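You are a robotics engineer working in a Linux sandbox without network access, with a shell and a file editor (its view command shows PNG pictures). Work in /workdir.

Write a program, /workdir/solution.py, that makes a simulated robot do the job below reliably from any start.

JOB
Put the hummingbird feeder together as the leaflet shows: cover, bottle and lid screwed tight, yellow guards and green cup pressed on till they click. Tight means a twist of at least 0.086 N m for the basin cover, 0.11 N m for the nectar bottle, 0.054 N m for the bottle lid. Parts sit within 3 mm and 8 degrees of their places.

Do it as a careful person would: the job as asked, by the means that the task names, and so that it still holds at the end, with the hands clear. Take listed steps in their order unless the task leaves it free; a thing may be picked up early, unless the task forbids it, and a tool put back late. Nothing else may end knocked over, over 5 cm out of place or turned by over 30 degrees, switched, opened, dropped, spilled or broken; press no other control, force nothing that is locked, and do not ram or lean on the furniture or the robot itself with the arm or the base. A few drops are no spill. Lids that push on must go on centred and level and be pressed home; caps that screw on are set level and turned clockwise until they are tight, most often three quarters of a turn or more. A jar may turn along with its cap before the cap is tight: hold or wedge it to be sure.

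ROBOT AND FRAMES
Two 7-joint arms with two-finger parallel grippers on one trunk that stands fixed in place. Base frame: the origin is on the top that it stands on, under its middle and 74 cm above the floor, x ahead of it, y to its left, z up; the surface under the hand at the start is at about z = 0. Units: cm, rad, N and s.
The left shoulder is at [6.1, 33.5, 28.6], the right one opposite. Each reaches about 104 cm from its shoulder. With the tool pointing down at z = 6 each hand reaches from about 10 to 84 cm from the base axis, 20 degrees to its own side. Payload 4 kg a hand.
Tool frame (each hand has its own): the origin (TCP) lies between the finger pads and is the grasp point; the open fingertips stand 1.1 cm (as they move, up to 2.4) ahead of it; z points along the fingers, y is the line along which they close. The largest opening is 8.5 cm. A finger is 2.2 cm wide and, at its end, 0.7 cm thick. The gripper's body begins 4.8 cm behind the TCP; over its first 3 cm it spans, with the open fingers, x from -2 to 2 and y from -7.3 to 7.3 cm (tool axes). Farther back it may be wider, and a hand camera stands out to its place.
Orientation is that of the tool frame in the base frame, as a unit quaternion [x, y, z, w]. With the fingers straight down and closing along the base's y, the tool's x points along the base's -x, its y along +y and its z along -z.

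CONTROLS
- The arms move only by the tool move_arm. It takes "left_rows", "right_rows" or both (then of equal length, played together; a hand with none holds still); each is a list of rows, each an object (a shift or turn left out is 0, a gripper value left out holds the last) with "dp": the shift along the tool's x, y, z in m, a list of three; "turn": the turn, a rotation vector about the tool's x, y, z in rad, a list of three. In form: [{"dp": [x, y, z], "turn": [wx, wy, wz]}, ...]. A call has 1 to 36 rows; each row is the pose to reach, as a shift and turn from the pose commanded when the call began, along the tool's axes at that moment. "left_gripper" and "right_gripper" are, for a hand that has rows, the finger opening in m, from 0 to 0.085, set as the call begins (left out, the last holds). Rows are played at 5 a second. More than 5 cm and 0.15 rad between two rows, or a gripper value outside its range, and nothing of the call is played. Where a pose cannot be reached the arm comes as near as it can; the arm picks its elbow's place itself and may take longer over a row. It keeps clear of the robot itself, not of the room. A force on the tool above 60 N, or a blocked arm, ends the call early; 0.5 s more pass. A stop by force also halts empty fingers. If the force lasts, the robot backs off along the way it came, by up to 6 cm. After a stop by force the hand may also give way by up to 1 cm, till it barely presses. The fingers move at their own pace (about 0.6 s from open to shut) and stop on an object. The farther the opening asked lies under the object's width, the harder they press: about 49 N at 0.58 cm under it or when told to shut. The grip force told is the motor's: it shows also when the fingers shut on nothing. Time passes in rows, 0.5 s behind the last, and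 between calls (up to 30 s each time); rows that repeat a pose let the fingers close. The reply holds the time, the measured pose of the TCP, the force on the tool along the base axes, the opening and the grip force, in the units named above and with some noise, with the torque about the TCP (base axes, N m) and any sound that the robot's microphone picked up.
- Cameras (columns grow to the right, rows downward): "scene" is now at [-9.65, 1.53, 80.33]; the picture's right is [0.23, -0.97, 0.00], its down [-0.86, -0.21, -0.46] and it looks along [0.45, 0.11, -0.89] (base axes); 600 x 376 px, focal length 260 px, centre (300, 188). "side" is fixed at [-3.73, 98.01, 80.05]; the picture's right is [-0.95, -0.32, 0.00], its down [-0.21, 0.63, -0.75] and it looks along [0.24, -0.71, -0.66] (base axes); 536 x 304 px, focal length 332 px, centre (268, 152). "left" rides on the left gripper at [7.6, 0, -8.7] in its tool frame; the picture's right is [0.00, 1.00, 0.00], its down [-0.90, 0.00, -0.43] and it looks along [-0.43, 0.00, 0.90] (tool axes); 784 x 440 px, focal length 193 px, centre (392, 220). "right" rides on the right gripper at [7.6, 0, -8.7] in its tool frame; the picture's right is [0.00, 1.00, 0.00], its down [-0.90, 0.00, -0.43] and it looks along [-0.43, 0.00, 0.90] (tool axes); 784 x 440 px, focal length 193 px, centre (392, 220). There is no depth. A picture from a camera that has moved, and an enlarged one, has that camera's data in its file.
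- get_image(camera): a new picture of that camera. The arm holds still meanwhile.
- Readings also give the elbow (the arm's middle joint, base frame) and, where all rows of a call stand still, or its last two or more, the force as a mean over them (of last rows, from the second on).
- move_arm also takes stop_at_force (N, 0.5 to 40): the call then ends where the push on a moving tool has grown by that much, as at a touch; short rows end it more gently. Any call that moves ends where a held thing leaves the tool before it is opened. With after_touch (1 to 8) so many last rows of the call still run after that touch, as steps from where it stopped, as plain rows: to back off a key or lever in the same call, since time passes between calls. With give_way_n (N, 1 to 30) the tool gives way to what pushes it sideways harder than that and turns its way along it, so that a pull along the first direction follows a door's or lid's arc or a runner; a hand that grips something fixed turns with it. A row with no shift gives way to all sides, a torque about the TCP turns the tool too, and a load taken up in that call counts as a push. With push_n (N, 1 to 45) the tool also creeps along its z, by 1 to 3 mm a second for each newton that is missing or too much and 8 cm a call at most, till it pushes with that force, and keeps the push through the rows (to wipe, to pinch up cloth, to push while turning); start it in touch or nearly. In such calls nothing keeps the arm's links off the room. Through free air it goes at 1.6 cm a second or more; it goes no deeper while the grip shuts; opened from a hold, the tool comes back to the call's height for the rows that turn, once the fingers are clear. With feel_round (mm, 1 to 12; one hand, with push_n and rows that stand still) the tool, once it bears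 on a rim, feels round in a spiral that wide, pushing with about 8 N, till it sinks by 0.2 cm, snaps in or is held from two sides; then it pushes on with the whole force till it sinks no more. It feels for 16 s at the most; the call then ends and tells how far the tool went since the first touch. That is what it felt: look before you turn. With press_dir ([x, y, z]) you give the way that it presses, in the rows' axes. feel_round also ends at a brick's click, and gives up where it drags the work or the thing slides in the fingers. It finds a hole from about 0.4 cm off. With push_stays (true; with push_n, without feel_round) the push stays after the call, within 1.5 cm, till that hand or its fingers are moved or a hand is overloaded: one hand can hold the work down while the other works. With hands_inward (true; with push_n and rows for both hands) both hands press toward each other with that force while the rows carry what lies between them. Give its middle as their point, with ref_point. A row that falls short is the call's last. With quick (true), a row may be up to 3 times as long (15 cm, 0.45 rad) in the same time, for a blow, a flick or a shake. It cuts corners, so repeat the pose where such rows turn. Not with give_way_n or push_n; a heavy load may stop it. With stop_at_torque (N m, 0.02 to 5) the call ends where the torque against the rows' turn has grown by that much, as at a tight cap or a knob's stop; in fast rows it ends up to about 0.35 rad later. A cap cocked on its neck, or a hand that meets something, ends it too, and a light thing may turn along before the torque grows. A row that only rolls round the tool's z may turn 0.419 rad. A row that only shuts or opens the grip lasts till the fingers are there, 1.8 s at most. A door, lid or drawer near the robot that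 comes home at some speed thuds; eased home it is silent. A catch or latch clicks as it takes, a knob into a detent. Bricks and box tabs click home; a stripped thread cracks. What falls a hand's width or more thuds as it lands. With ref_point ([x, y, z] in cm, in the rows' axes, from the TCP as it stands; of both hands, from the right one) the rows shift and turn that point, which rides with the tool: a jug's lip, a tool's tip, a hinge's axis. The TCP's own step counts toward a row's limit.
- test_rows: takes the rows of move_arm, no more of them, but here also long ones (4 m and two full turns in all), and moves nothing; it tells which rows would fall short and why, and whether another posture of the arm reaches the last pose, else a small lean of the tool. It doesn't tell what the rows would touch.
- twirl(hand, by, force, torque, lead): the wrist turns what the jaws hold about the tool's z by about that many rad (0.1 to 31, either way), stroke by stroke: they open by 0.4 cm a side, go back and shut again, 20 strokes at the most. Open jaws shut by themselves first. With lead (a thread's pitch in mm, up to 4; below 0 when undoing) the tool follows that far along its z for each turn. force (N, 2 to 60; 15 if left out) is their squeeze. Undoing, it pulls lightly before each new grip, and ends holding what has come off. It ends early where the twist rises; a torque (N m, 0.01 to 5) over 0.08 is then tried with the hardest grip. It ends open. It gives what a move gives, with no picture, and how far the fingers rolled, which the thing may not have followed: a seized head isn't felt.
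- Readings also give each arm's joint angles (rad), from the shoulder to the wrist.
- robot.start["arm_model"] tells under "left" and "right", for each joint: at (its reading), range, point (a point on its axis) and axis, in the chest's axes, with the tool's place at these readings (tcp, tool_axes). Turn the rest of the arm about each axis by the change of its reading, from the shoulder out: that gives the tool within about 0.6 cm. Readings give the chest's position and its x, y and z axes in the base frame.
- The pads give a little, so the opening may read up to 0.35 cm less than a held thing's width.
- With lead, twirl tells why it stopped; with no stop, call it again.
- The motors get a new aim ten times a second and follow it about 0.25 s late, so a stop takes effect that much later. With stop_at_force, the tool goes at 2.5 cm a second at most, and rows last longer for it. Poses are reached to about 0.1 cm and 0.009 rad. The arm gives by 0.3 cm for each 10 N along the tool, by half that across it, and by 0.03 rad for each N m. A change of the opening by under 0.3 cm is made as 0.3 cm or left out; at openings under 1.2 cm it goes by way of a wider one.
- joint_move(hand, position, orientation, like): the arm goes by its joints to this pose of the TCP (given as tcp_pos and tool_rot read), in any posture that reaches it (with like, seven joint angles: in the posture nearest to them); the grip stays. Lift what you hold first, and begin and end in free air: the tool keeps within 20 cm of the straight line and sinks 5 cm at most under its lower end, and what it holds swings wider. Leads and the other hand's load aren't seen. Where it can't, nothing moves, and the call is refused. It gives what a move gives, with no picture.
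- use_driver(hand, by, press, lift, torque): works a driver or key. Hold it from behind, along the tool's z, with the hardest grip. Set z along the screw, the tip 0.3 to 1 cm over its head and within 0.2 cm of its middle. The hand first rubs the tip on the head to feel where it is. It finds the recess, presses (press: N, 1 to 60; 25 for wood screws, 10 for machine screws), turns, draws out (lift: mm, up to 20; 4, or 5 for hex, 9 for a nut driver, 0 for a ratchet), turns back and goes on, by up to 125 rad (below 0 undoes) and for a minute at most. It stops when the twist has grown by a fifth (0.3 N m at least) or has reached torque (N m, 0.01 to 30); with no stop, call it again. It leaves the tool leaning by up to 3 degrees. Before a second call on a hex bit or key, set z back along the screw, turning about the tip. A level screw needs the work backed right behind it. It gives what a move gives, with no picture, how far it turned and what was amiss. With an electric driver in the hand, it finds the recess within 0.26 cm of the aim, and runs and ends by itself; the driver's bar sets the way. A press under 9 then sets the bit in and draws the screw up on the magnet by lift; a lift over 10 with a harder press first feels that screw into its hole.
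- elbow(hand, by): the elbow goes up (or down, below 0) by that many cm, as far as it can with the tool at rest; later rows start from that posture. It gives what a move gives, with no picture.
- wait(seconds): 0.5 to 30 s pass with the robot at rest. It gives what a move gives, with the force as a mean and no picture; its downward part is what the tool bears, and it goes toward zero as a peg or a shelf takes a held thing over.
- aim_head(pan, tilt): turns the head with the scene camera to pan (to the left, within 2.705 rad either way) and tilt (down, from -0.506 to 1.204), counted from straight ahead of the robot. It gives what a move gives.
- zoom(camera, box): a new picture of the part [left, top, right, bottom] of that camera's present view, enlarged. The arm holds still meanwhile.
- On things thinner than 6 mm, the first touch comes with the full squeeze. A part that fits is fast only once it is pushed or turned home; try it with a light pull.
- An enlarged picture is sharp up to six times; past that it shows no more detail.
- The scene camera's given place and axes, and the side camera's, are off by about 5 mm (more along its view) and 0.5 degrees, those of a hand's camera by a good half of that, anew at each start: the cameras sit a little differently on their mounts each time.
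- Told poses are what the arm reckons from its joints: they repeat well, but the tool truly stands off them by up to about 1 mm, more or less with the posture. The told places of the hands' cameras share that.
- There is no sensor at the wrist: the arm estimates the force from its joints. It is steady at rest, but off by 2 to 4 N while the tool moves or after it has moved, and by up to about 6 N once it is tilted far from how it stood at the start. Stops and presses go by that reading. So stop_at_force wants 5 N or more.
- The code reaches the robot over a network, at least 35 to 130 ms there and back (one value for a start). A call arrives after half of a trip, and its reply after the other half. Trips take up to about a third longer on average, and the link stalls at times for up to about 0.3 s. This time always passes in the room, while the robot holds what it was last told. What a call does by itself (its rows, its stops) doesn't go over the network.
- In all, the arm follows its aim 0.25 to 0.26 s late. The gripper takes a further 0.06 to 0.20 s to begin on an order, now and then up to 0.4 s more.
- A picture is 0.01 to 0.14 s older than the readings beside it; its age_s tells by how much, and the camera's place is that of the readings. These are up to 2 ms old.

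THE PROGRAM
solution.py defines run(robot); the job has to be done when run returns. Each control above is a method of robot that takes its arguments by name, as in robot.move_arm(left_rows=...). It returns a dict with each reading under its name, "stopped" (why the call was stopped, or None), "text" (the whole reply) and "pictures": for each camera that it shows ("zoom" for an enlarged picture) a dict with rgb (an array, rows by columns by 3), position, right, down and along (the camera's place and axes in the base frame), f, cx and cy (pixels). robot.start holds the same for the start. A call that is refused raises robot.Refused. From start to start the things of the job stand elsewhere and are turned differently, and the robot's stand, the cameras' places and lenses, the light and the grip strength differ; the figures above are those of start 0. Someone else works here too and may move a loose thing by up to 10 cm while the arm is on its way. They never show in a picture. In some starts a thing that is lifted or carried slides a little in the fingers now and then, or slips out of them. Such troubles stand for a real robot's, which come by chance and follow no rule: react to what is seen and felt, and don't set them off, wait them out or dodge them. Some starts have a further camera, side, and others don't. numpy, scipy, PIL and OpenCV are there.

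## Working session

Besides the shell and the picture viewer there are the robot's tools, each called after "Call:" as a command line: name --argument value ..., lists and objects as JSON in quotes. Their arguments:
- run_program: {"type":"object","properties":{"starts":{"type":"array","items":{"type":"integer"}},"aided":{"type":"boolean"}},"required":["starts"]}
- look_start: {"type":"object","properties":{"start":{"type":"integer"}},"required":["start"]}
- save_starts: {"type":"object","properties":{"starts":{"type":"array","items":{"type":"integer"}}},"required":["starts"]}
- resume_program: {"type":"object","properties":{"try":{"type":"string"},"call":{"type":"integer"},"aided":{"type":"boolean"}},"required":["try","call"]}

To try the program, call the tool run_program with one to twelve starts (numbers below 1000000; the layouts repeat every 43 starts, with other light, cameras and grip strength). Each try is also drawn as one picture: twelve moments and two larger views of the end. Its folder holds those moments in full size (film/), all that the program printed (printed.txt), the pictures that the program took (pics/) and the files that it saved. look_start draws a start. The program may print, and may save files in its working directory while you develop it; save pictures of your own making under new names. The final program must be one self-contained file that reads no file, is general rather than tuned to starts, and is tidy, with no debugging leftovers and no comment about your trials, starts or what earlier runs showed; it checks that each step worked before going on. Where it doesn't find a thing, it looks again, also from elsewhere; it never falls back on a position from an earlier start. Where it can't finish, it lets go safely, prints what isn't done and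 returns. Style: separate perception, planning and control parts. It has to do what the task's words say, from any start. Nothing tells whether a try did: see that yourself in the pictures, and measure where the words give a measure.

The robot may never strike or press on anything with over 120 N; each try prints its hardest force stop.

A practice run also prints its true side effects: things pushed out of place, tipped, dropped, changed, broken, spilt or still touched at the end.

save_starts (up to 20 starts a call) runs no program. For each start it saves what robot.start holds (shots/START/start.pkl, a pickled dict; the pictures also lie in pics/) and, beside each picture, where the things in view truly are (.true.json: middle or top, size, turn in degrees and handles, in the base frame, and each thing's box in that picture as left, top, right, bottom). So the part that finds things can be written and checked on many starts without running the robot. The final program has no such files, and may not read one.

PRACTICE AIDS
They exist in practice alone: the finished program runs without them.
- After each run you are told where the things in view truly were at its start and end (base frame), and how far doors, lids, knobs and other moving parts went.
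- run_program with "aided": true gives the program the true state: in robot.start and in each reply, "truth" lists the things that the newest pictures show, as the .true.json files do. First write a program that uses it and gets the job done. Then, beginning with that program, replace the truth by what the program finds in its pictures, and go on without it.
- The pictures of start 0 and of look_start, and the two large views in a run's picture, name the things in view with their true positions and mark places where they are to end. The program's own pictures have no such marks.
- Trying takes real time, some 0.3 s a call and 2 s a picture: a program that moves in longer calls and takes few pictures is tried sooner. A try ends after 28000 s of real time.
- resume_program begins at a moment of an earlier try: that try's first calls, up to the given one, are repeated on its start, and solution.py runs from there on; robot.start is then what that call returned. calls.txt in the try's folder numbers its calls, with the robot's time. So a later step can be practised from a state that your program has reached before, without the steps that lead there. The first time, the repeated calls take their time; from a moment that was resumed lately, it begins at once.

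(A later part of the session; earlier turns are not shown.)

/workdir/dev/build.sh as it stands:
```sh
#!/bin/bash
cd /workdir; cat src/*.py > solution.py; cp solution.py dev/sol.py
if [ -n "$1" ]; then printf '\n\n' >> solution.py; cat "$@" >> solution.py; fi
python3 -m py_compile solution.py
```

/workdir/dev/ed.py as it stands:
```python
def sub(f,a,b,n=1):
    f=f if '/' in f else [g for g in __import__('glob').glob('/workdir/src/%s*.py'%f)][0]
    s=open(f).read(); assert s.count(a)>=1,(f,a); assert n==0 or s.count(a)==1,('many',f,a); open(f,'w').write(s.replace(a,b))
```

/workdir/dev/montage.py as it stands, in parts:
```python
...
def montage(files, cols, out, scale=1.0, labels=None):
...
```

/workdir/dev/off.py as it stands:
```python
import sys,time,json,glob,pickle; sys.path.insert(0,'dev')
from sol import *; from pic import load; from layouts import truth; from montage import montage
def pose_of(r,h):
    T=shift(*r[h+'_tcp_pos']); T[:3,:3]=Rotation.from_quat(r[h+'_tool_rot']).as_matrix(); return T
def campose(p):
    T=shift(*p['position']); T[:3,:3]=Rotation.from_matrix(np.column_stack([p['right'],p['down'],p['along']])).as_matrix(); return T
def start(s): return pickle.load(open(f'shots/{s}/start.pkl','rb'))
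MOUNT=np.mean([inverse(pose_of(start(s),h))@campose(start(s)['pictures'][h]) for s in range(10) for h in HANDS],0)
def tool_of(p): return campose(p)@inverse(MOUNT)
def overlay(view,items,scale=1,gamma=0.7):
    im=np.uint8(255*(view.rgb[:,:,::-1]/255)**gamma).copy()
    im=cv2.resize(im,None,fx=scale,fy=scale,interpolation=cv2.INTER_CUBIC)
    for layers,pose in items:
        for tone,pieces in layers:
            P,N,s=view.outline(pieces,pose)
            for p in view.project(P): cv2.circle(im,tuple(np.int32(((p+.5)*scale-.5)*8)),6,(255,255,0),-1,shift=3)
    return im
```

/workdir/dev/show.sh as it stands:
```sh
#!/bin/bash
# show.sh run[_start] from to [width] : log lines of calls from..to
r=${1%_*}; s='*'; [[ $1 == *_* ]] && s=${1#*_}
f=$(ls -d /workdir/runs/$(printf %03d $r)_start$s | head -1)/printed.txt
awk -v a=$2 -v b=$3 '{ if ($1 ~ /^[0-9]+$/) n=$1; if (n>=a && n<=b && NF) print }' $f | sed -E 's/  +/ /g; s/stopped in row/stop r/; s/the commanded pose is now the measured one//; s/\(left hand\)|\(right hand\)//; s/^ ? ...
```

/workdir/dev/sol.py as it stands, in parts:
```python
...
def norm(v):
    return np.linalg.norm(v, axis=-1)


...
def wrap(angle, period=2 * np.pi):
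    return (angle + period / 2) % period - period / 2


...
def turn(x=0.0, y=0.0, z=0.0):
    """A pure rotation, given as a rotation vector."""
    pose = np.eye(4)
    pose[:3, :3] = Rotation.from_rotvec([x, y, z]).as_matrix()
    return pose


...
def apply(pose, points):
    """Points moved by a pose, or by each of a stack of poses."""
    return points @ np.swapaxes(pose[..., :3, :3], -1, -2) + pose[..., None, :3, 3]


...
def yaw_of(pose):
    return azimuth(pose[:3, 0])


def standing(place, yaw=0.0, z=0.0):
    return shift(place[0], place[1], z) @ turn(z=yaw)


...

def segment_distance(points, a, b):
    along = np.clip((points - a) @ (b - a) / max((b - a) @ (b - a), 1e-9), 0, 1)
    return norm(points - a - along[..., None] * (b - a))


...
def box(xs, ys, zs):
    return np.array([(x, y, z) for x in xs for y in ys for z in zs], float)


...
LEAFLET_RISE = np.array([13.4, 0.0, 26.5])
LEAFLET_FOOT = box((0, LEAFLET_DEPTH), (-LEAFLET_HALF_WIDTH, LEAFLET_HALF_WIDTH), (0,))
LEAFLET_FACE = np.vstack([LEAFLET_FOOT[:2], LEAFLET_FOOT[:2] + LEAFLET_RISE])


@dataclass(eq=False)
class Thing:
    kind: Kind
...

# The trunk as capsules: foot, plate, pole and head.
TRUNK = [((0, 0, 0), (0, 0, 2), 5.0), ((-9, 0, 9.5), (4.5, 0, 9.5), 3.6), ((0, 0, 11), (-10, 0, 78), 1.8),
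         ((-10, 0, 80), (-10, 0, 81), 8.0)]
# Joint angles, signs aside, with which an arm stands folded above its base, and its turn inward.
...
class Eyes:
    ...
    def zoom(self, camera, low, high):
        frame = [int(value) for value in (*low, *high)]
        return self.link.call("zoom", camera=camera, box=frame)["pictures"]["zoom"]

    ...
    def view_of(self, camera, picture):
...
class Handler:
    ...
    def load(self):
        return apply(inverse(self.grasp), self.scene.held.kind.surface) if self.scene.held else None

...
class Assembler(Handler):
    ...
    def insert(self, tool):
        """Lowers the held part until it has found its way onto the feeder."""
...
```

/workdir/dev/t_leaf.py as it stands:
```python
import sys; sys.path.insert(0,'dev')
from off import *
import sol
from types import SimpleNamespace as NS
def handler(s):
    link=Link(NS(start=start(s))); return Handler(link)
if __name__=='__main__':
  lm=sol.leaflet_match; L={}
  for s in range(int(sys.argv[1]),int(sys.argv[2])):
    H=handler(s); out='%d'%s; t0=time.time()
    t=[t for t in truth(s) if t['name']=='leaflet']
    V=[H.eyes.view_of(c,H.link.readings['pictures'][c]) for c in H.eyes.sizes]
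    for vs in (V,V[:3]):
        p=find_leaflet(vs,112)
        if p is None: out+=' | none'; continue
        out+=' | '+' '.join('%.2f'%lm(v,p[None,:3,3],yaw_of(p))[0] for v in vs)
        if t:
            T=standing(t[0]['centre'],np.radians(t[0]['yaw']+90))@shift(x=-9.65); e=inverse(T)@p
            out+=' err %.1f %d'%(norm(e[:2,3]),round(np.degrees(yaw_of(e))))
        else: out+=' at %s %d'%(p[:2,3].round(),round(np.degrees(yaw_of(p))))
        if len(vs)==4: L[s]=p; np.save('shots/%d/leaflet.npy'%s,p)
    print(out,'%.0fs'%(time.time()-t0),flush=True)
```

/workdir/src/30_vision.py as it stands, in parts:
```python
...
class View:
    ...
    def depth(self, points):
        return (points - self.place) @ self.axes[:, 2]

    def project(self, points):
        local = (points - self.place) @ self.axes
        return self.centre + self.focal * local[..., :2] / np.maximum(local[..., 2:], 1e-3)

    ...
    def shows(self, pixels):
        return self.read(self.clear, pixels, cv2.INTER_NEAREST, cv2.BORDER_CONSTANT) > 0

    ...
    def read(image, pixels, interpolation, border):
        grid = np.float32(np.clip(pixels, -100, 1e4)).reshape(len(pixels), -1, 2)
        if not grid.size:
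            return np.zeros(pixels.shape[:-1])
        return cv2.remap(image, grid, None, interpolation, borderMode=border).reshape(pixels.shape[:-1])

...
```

View /workdir/view/m.png

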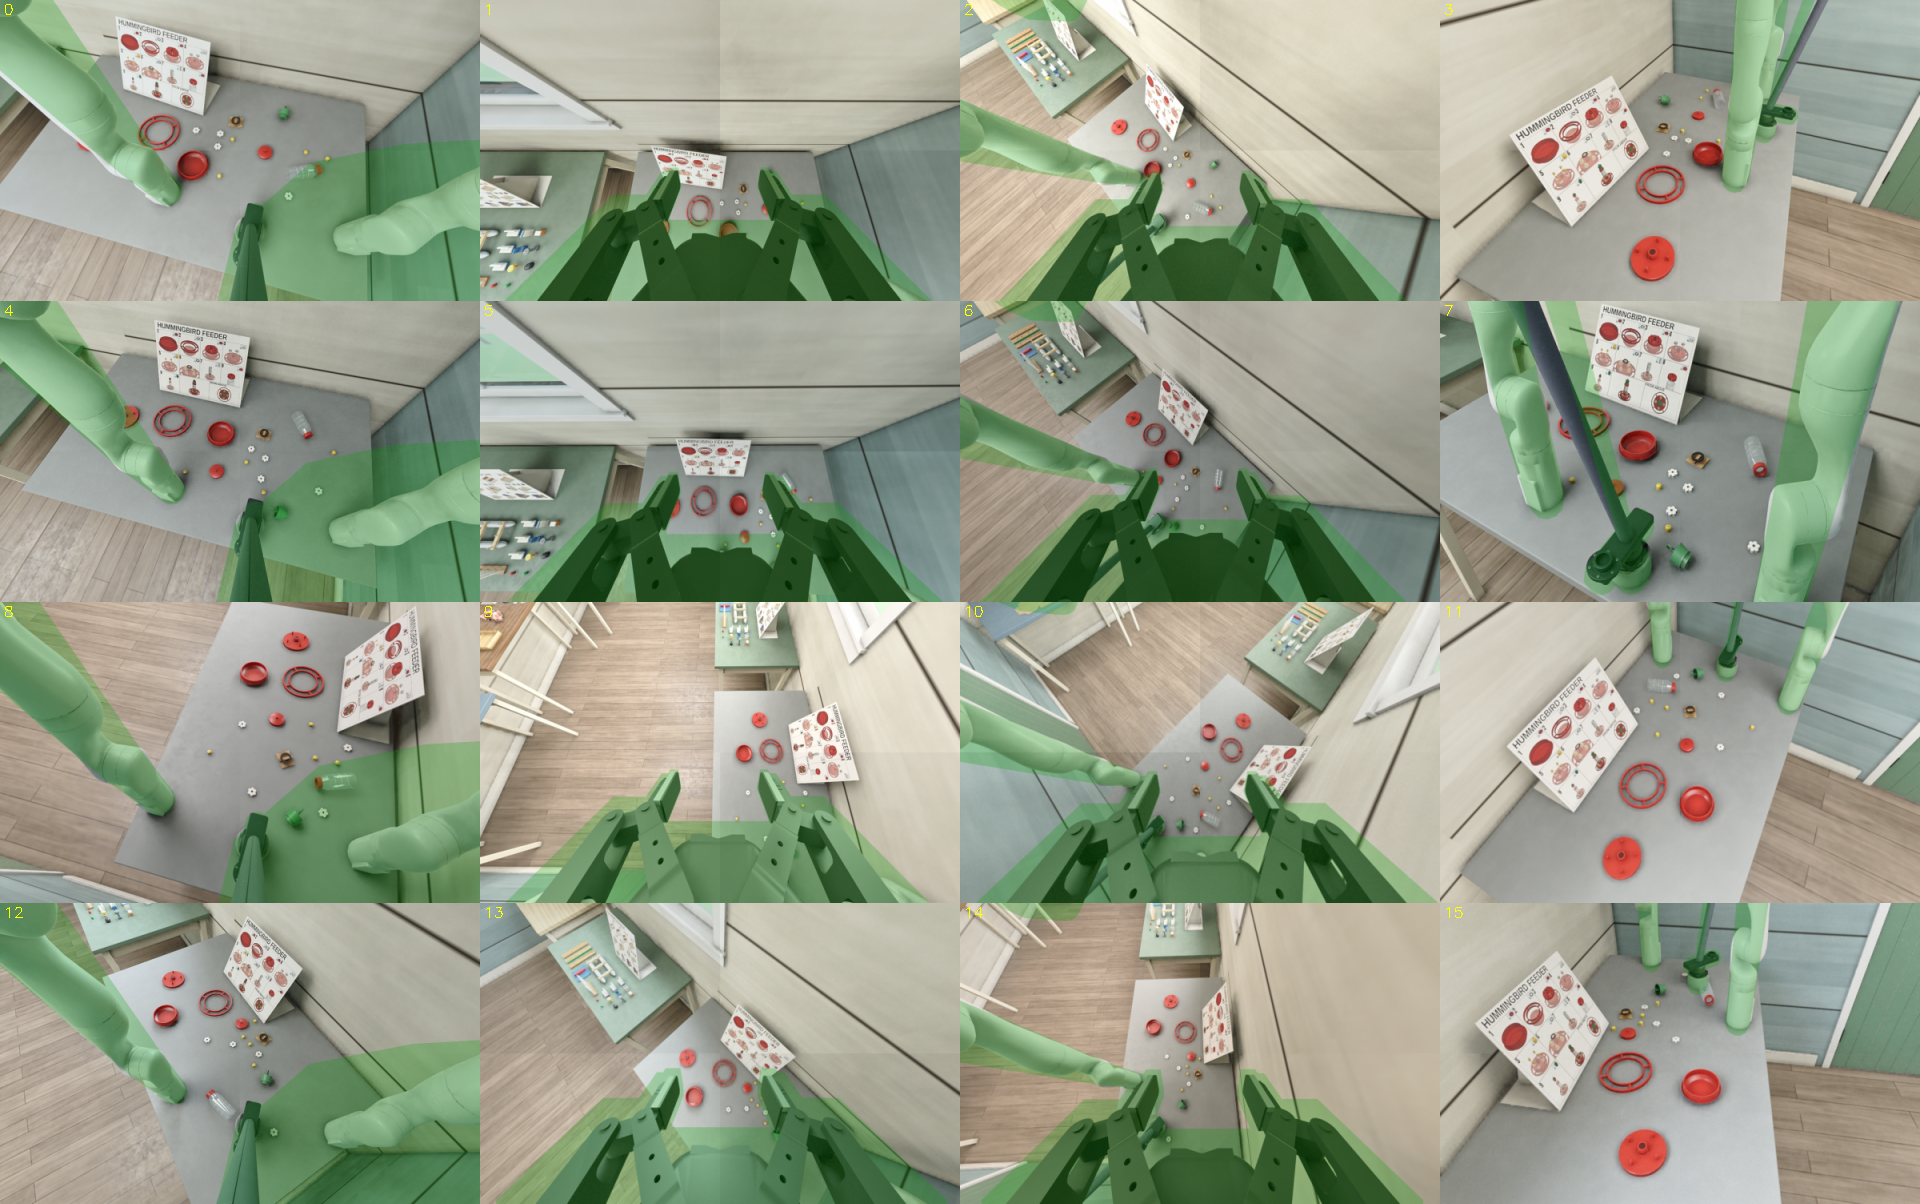

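```bash
cd /workdir && cat > /tmp/e.py <<'E'
import sys; sys.path.insert(0,'dev')
from ed import sub
sub('45','''# The trunk as capsules: foot, plate, pole and head.
TRUNK = [((0, 0, 0), (0, 0, 2), 5.0), ((-9, 0, 9.5), (4.5, 0, 9.5), 3.6), ((0, 0, 11), (-10, 0, 78), 1.8),
         ((-10, 0, 80), (-10, 0, 81), 8.0)]''','''# The trunk as capsules: foot, plate, lower and upper pole, and head.
TRUNK = [((0, 0, 0), (0, 0, 2), 5.0), ((-9, 0, 9.5), (4.5, 0, 9.5), 3.6), ((0, 0, 11), (-7.5, 0, 61), 1.8),
         ((-7.5, 0, 61), (-10, 0, 78), 1.8), ((-10, 0, 80), (-10, 0, 81), 8.0)]''')
sub('20','''LEAFLET_FACE = np.vstack([LEAFLET_FOOT[:2], LEAFLET_FOOT[:2] + LEAFLET_RISE])
''','''LEAFLET_FACE = np.vstack([LEAFLET_FOOT[:2], LEAFLET_FOOT[:2] + LEAFLET_RISE])
# The table's frame lies in its middle, with x toward the long edge behind the leaflet.
TABLE_HALVES = np.array([40.5, 68.5])
TABLE_TOP = box(*np.outer(TABLE_HALVES, (-1, 1)), (0,))[[0, 1, 3, 2]]
''')
s=open('src/30_vision.py').read().rstrip('\n')
s+='''


def edge_field(view, level):
    """The colour edges on a grid of points, as complex numbers whose angle is twice that of their normal."""
    pixels = view.project(level)
    colours = [cv2.GaussianBlur(view.read(np.log(plane + 30), pixels, cv2.INTER_LINEAR, cv2.BORDER_REPLICATE), (0, 0), 1)
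               for plane in cv2.split(view.rgb)]
    slopes = [np.gradient(tone) for tone in (colours[1], 3 * (colours[0] - colours[2]))]
    field = sum((along_x + 1j * along_y) ** 2 for along_y, along_x in slopes)
    shown = cv2.erode(np.uint8(view.shows(pixels) & (view.depth(level) > 1)), np.ones((5, 5)))
    return field / (np.abs(field) + 0.02 ** 2) * shown


def find_table(views, leaflet):
    """The pose of the table under the robot and the leaflet: edges along its rim and none inside it. Or None."""
    half = int(norm(TABLE_HALVES)) + 2
    cells = np.arange(-2.0 * half, 2 * half + 1)
    level = level_grid(cells, np.zeros(3))
    field = sum(edge_field(view, level) for view in views)
    offsets = level[half:-half, half:-half]
    carried = np.vstack([np.zeros(3), apply(leaflet, LEAFLET_FOOT[:2])])
    best, pose = 0.5 * 4 * TABLE_HALVES.sum(), None
    for yaw in yaw_of(leaflet) + np.radians(np.arange(-60, 60, 1.0)):
        axes = turn(z=yaw)[:3, :2]
        beyond = np.abs(offsets @ axes) - TABLE_HALVES
        rim = beyond.max(axis=-1)
        kernel = np.maximum(1 - np.abs(rim), 0) - np.abs(rim + 4).__lt__(2) / 8
        kernel *= np.where(beyond[..., 0] > beyond[..., 1], 1, -1)
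        match = cv2.filter2D(np.real(field * np.exp(-2j * yaw)), -1, kernel)[half:-half, half:-half]
        match *= np.all(np.abs((carried - offsets[..., None, :]) @ axes) < TABLE_HALVES, axis=(-1, -2))
        if match.max() > best:
            best, pose = match.max(), standing(offsets.reshape(-1, 3)[match.argmax()], yaw)
    find_table.best = best
    return pose
'''
open('src/30_vision.py','w').write(s+'\n\n')
sub('10','''def segment_distance''','''def level_grid(cells, middle):
    """A square grid of points round a middle, on its level."""
    return np.stack([*np.meshgrid(cells, cells), np.zeros((len(cells),) * 2)], -1) + middle


def segment_distance''')
E
python3 /tmp/e.py && dev/build.sh && cat > dev/t_table.py <<'E'
import sys; sys.path.insert(0,'dev')
from t_leaf import *
ims=[]
for s in range(int(sys.argv[1]),int(sys.argv[2])):
    H=handler(s); H.scene.leaflet=L=np.load('shots/%d/leaflet.npy'%s); t0=time.time()
    V=[H.eyes.view_of(c,H.link.readings['pictures'][c]) for c in H.eyes.sizes]
    out='%d'%s
    for vs in (V[:3],V):
        p=find_table(vs,L)
        out+=' | none' if p is None else ' | %s y%.0f (leaf %.0f) s%.2f'%(p[:2,3],np.degrees(yaw_of(p)),np.degrees(wrap(yaw_of(L)-yaw_of(p))),find_table.best/4/TABLE_HALVES.sum())
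    print(out,'%.0fs'%(time.time()-t0),flush=True)
    if p is not None: np.save('shots/%d/table.npy'%s,p)
    v=V[0]; g=level_grid(np.arange(-90,90,0.5),np.zeros(3)); g=apply(p if p is not None else np.eye(4),g)[:,80:-80]
    im=np.mean([np.uint8(v.read(v.rgb[:,:,k],v.project(g),1,0)) for k in (2,1,0) for v in [v]],axis=0) if 0 else None
    im=np.hstack([np.dstack([v.read(np.ascontiguousarray(v.rgb[:,:,k]),v.project(g),1,0) for k in (2,1,0)]) for v in (V[0],V[-1])]).astype(np.uint8).copy()
    for o in (0,200): cv2.rectangle(im,(o+100-81,180-137),(o+100+81,180+137),(0,255,255),1)
    ims.append(im)
montage(ims,5,'view/t%s.png'%sys.argv[1],1,labels=list(range(int(sys.argv[1]),int(sys.argv[2]))))
E
export OMP_NUM_THREADS=1; python3 dev/t_table.py 0 20 > /tmp/a & python3 dev/t_table.py 20 43 > /tmp/b; wait; cat /tmp/a /tmp/b
```

```text
0 | [32. 14.] y1 (leaf -6) s0.70 | [32. 15.] y1 (leaf -6) s0.95 2s
1 | [26. 29.] y1 (leaf -9) s0.64 | [27. 29.] y0 (leaf -8) s0.95 2s
2 | [32. 23.] y-1 (leaf -8) s0.79 | [32. 22.] y-1 (leaf -8) s1.06 2s
3 | [52. -2.] y-90 (leaf 0) s0.55 | [52. -2.] y-91 (leaf 1) s0.73 2s
4 | [45. -3.] y-90 (leaf -1) s0.68 | [43. -3.] y-90 (leaf -1) s0.91 2s
5 | [33. 24.] y0 (leaf -1) s0.77 | [33. 24.] y0 (leaf -1) s1.04 2s
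6 | [32. 14.] y-0 (leaf -2) s0.69 | [32. 14.] y-0 (leaf -2) s0.90 2s
7 | [32. 23.] y0 (leaf 4) s0.75 | [32. 23.] y0 (leaf 4) s1.06 2s
8 | [38. 21.] y-46 (leaf -6) s0.83 | [38. 21.] y-46 (leaf -6) s1.20 2s
9 | [32. 13.] y1 (leaf 0) s0.66 | [32. 13.] y1 (leaf 0) s0.91 2s
10 | [52. -2.] y-89 (leaf 1) s0.60 | [53. -2.] y-90 (leaf 2) s0.70 2s
11 | [48. -2.] y-90 (leaf -5) s0.64 | [51.  0.] y-88 (leaf -7) s0.75 2s
12 | [31. 14.] y-46 (leaf 0) s0.65 | [31. 14.] y-46 (leaf 0) s0.88 2s
13 | [31. 22.] y-0 (leaf 4) s0.63 | [31. 22.] y-0 (leaf 4) s0.82 2s
14 | [37. 21.] y-45 (leaf 5) s0.67 | [38. 21.] y-45 (leaf 5) s0.99 2s
15 | [32. 13.] y0 (leaf -1) s0.79 | [32. 14.] y-1 (leaf 0) s1.03 2s
16 | [32. 28.] y-0 (leaf 0) s0.80 | [32. 28.] y-0 (leaf 0) s1.16 2s
17 | [55. -2.] y-90 (leaf -3) s0.72 | [55. -2.] y-90 (leaf -3) s1.02 2s
18 | [32. 23.] y0 (leaf -1) s0.74 | [32. 23.] y0 (leaf -1) s0.99 2s
19 | [51. -2.] y-92 (leaf 2) s0.59 | [52. -2.] y-92 (leaf 2) s0.93 2s
20 | [27.  8.] y-0 (leaf 0) s0.58 | [27.  8.] y-0 (leaf 0) s0.80 2s
21 | [28. 28.] y0 (leaf 4) s0.61 | [27. 28.] y0 (leaf 4) s0.98 2s
22 | [53. -2.] y-90 (leaf -1) s0.60 | [53. -2.] y-90 (leaf -1) s0.86 2s
23 | [52. -2.] y-89 (leaf -2) s0.65 | [52. -2.] y-89 (leaf -2) s0.93 2s
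24 | [31. 15.] y-45 (leaf 0) s0.70 | [31. 15.] y-45 (leaf 0) s1.01 2s
25 | [39. 22.] y-45 (leaf -8) s0.53 | [39. 22.] y-45 (leaf -8) s0.92 2s
26 | [53. -2.] y-91 (leaf 2) s0.60 | [53. -2.] y-90 (leaf 1) s0.90 2s
27 | [52. -3.] y-91 (leaf -2) s0.68 | [52. -2.] y-91 (leaf -2) s1.03 2s
28 | [26. 18.] y0 (leaf -1) s0.70 | [27. 18.] y0 (leaf -1) s1.07 2s
29 | [32. 12.] y-0 (leaf 0) s0.54 | [32. 12.] y-0 (leaf 0) s0.86 2s
30 | [22. 13.] y-0 (leaf -4) s0.72 | [22. 13.] y-0 (leaf -4) s1.02 2s
31 | [51. -1.] y-89 (leaf -2) s0.54 | [52. -2.] y-91 (leaf 0) s0.78 2s
32 | [33. 23.] y-0 (leaf -3) s0.77 | [32. 22.] y-0 (leaf -3) s1.10 2s
33 | [32. 24.] y0 (leaf 0) s0.76 | [32. 24.] y0 (leaf 0) s0.97 2s
34 | [37. 21.] y-45 (leaf 0) s0.79 | [38. 21.] y-45 (leaf 0) s1.01 2s
35 | [27. 19.] y0 (leaf 0) s0.67 | [27. 19.] y0 (leaf 0) s0.95 2s
36 | [22. 25.] y-2 (leaf 0) s0.60 | [22. 22.] y-1 (leaf -1) s0.94 2s
37 | [50. -2.] y-89 (leaf -4) s0.69 | [53. -2.] y-90 (leaf -3) s0.97 2s
38 | [40. -2.] y-90 (leaf 2) s0.65 | [39. -2.] y-90 (leaf 2) s0.72 2s
39 | [33. 19.] y-0 (leaf -9) s0.67 | [32. 18.] y1 (leaf -10) s0.88 2s
40 | [54. -1.] y-89 (leaf 0) s0.78 | [55. -1.] y-89 (leaf 0) s1.02 2s
41 | [50. -2.] y-89 (leaf 2) s0.51 | [52. -3.] y-91 (leaf 4) s0.90 2s
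42 | [54. -1.] y-89 (leaf 0) s0.60 | [54. -2.] y-91 (leaf 2) s1.00 2s
```

View /workdir/view/t0.png

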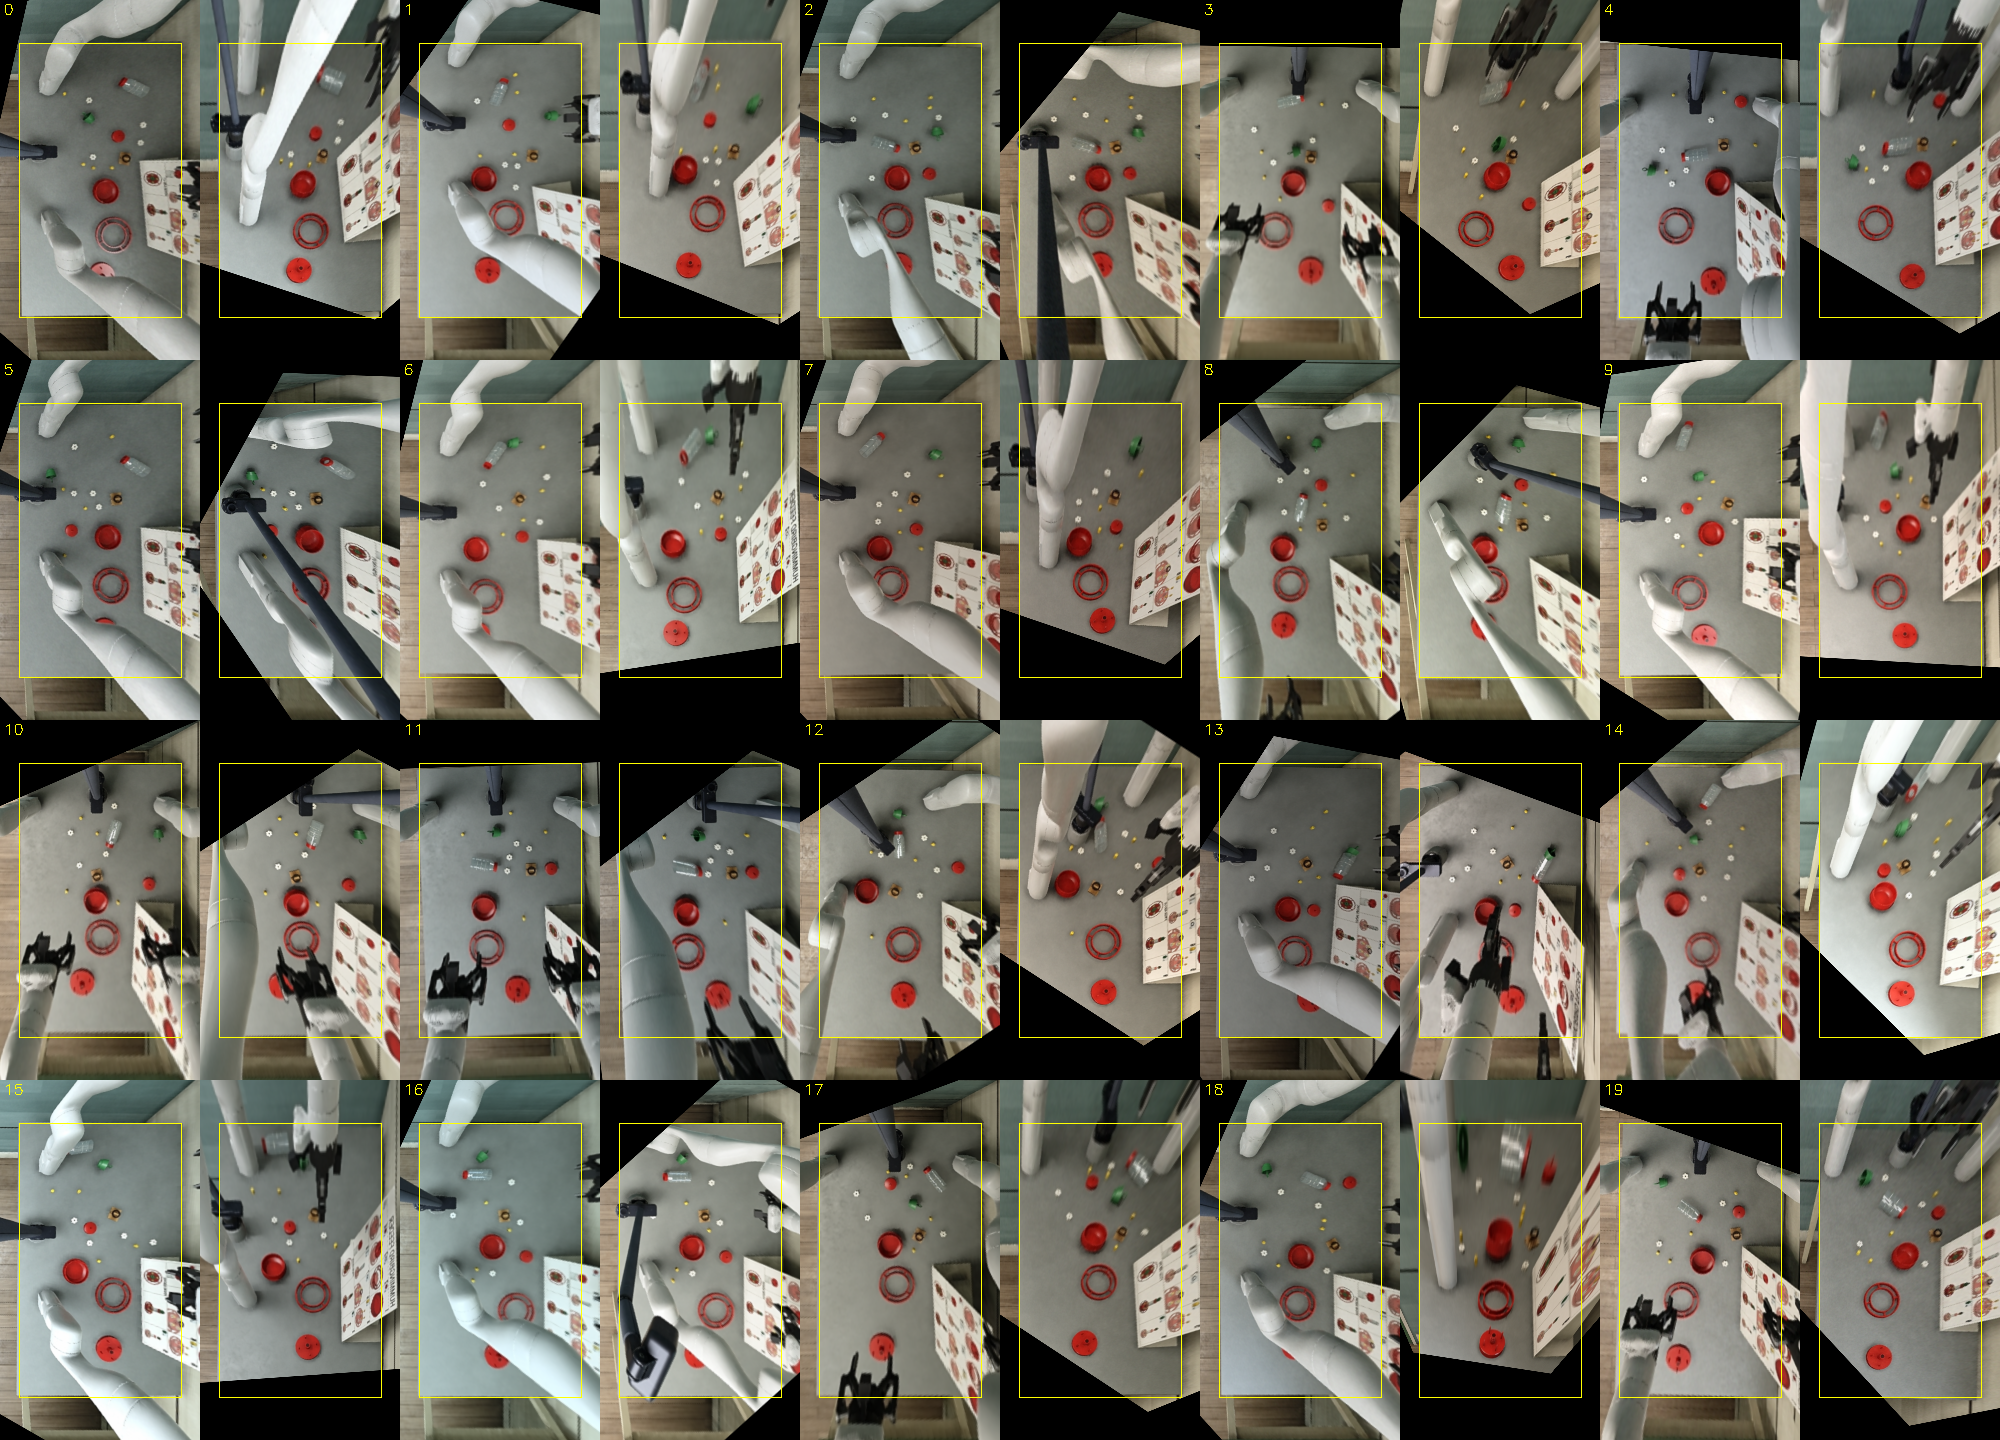

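```bash
cd /workdir && cat > /tmp/t.py <<'E'
import sys; sys.path.insert(0,'dev')
from t_leaf import *
from scipy.optimize import minimize
from scipy.ndimage import map_coordinates
res=[]
for s in range(0,43,2):
    H=handler(s); H.scene.leaflet=L=np.load('shots/%d/leaflet.npy'%s); T=np.load('shots/%d/table.npy'%s)
    V=[H.eyes.view_of(c,H.link.readings['pictures'][c]) for c in H.eyes.sizes]
    cells=np.arange(-80,80.01,0.5); g=apply(T,level_grid(cells,np.zeros(3)))
    f=sum(edge_field(v,g) for v in V).real
    px=f[np.abs(cells)<65].mean(0); py=-f[:,np.abs(cells)<38].mean(1)
    def pk(p,c):
        m=np.abs(cells-c)<4; w=np.maximum(p[m]-0.6*p[m].max(),0); return (w@cells[m])/w.sum()
    res.append([pk(px,-40.5),pk(px,40.5),pk(py,-68.5),pk(py,68.5)]); print(s,np.round(res[-1],1))
print(np.median(res,0))
E
python3 /tmp/t.py 2>&1 | tail -23; python3 - <<'E'
import glob,json
from PIL import Image
for f in sorted(glob.glob('/workdir/runs/050_start22/pics/*zoom.png'))[:30:3]: print(f.split('/')[-1],Image.open(f).size, round(json.load(open(f[:-3]+'json'))['f']))
E
```

```text
0 [-40.5  41.9 -69.4  67. ]
2 [-41.2  40.6 -67.1  68.4]
4 [-41.7  41.1 -66.9  68.2]
6 [-40.6  41.6 -68.6  66.7]
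8 [-41.2  41.8 -66.6  69. ]
10 [-40.6  41.4 -68.   66.3]
12 [-40.7  41.9 -66.1  68.7]
14 [-40.5  41.4 -68.3  68.5]
16 [-41.1  41.7 -68.   67.9]
18 [-40.6  41.8 -68.1  66.8]
20 [-41.1  41.5 -67.1  68.3]
22 [-41.   41.4 -68.3  67.1]
24 [-40.5  42.2 -67.6  68.1]
26 [-41.2  41.6 -68.2  68.2]
28 [-41.4  41.1 -68.2  67.5]
30 [-40.3  41.7 -67.9  67.7]
32 [-40.6  42.  -67.4  68.7]
34 [-41.2  41.3 -66.4  68.6]
36 [-40.6  41.8 -67.   68.7]
38 [-40.7  41.5 -71.1  69.7]
40 [-40.4  41.9 -69.1  66.6]
42 [-40.7  41.9 -68.1  68.9]
[-40.67757778  41.65385699 -68.01606475  68.22357956]
001_zoom.png (784, 440) 529
011_zoom.png (600, 376) 614
014_zoom.png (784, 440) 386
017_zoom.png (784, 440) 386
020_zoom.png (784, 440) 386
023_zoom.png (536, 304) 631
029_zoom.png (784, 440) 283
050_zoom.png (784, 440) 249
071_zoom.png (784, 440) 297
093_zoom.png (784, 440) 275
```

```bash
cd /workdir && grep -h -i "leant\|blocked\|60 N" runs/050_start*/printed.txt | sed -E 's/  +/ /g' | cut -c1-330 | head -8; echo; cat runs/0[45]*/printed.txt | grep -o "g [-0-9.]* q3,7 [-0-9.]* [-0-9.]* .*" | sed -E 's/^g [-0-9.]+ q3,7 [-0-9.]+ [-0-9.]+ //; s/[-0-9.]+/N/g' | cut -c1-150 | sort | uniq -c | sort -rn | head -30; dev/show.sh 50_22 344 366 170
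```

```text
 368 588.3 . r J [29.38, -32.72, 12.83] F [0.3, 0.2, 1.2] Tz -0.05 w 6.55 g 0.0 q3,7 -0.023 2.546 the right forearm leant on something, up to 19 N
 369 589.4 . r J [29.31, -32.73, 11.99] F [0.2, 0.2, 1.3] Tz 0.05 w 6.55 g 0.0 q3,7 -0.026 2.555 the right forearm leant on something, up to 22 N | stops so far: 1 | stopped (right hand): the arm was blocked (forearm on something outside); the commanded pose is now t
 370 590.9 . r 1r [29.27, -32.72, 11.5] F [-0.1, -1.2, -0.1] Tz -0.3 w 6.55 g 0.2 q3,7 -0.028 2.56 the right forearm leant on something, up to 20 N | stops so far: 2 | stopped in row 1 (right hand): the arm was blocked; the commanded pose is now the measured one
 371 592.6 . r 1r [29.33, -32.75, 10.24] F [1.4, -0.1, 0.1] Tz -0.13 w 6.55 g 0.1 q3,7 -0.037 2.581 the right forearm leant on something, up to 33 N | stops so far: 3 | stopped in row 1 (right hand): the arm was blocked (forearm on something outside); the commanded pose
 373 594.1 . r 1r [29.12, -32.73, 9.79] F [1.5, 1.2, 0.0] Tz -0.07 w 6.55 g 0.0 q3,7 -0.038 2.587 the right forearm leant on something, up to 18 N | stops so far: 3
 374 596.3 . r 11r {'stop_at_force': 12} [29.35, -31.57, 8.94] F [0.6, -1.7, 0.1] Tz -0.15 w 6.55 g 0.1 q3,7 -0.063 2.56 the right upper arm leant on something, up to 66 N | hardest press of base, trunk or arm so far: 65 N | stops so far: 4 | stopped in row 4 (right hand): the arm was block
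 375 598.6 . r 10r {'stop_at_force': 12} [29.42, -30.66, 7.87] F [1.0, -0.1, 0.6] Tz -0.02 w 6.55 g 0.1 q3,7 -0.084 2.541 the right upper arm leant on something, up to 85 N | hardest press of base, trunk or arm so far: 83 N | stops so far: 5 | stopped in row 5 (right hand): the arm was block
 376 600.7 . r 8r {'stop_at_force': 12} [29.38, -29.77, 7.24] F [0.1, -0.2, 1.3] Tz -0.05 w 6.55 g 0.0 q3,7 -0.105 2.529 the right upper arm leant on something, up to 55 N | hardest press of base, trunk or arm so far: 83 N | stops so far: 6 | stopped in row 4 (right hand): the arm was block

   1541 
     34 stopped in row N (right hand): the force on the tool changed by as much as was asked; the commanded pose now lies on the row's line, as far along as t
     32 stopped in row N (left hand): the force on the tool changed by as much as was asked; the commanded pose now lies on the row's line, as far along as th
      9 heard: snap
      8 the left tool went since the first touch: [N, N, N]
      7 the right upper arm leant on something, up to N N | hardest press of base, trunk or arm so far: N N | stops so far: N | stopped in row N (right hand):
      6 the right tool went since the first touch: [N, N, N]
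      5 the left tool went since the first touch: [N, N, N] | stopped in row N (left hand): it sank and bears again, or is held from two sides; the commanded 
      3 stopped (left hand): the held thing left the tool; the commanded pose is now the measured one
      2 the right upper arm leant on something, up to N N | hardest press of base, trunk or arm so far: N N | stops so far: N | stopped (right hand): the arm 
      1 the right tool went since the first touch: [N, N, N] | stopped in row N (right hand): it sank and bears again, or is held from two sides; the commande
      1 the right forearm leant on something, up to N N | stops so far: N | stopped in row N (right hand): the arm was blocked; the commanded pose is now the 
      1 the right forearm leant on something, up to N N | stops so far: N | stopped in row N (right hand): the arm was blocked (forearm on something outside);
      1 the right forearm leant on something, up to N N | stops so far: N | stopped (right hand): the arm was blocked (forearm on something outside); the comm
      1 the right forearm leant on something, up to N N | stops so far: N
      1 the right forearm leant on something, up to N N
      1 stopped (right hand): the held thing left the tool; the commanded pose is now the measured one
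      1 heard: thud | stopped (left hand): the held thing left the tool; the commanded pose is now the measured one
      1 hardest press of base, trunk or arm so far: N N | stops so far: N
344 < track_feeder True cover [28.37 9.82] z2.58 y-37 t0.0 s1.00 TRUE [28.3,10.0] y-37.0 t0 z[2.6,5.5] best 0.47 
344 < inspect None ring [28.37 9.82] z3.80 y66 t0.0 s0.85 TRUE [28.3,9.9] y-88.0 t0 z[3.8,4.2] 
344 > mount nectar bottle
344 > fetch bottle [ 26.44 -22.2 ] z2.60 y-71 t90.0 s1.00 TRUE [26.9,-29.0] y30.0 t90 z[-1.0,6.2]
344 < next_move Move(left c3.3 lean75 goal [ 26. -24. 0.]) 
345 . l 3r {gripper: 0.0652} [28.54,9.94,10.72] F [2.2,0.6,-1.1] Tz 0.14 w 6.55 g 0.1 
346 . l J [27.86,-26.39,9.77] F [1.1,1.2,-1.0] Tz 0.23 w 6.55 g 0.1 
346 > confirm bottle [ 26.44 -22.2 ] z2.60 y-71 t90.0 s1.00 TRUE [26.9,-29.0] y30.0 t90 z[-1.0,6.2]
347 < update [] missing [] 
348 < update [] missing [] 
348 !! TROUBLE confirm the nectar bottle is not where it was
348 > mount nectar bottle
348 > search
349 . l J [42.59,32.89,76.11] F [2.7,1.1,0.0] Tz 0.06 w 6.55 g 0.1 
366 < seek 
 bottle [ 27.09 -29.05] z2.60 y-60 t90.0 s0.78 TRUE [26.9,-29.0] y30.0 t90 z[-1.0,6.2] 
366 > fetch bottle [ 27.09 -29.05] z2.60 y-60 t90.0 s0.78 TRUE [26.9,-29.0] y30.0 t90 z[-1.0,6.2]
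366 < next_move Move(right c4.8 lean75 goal [ 28. -26. 0.]) 
```

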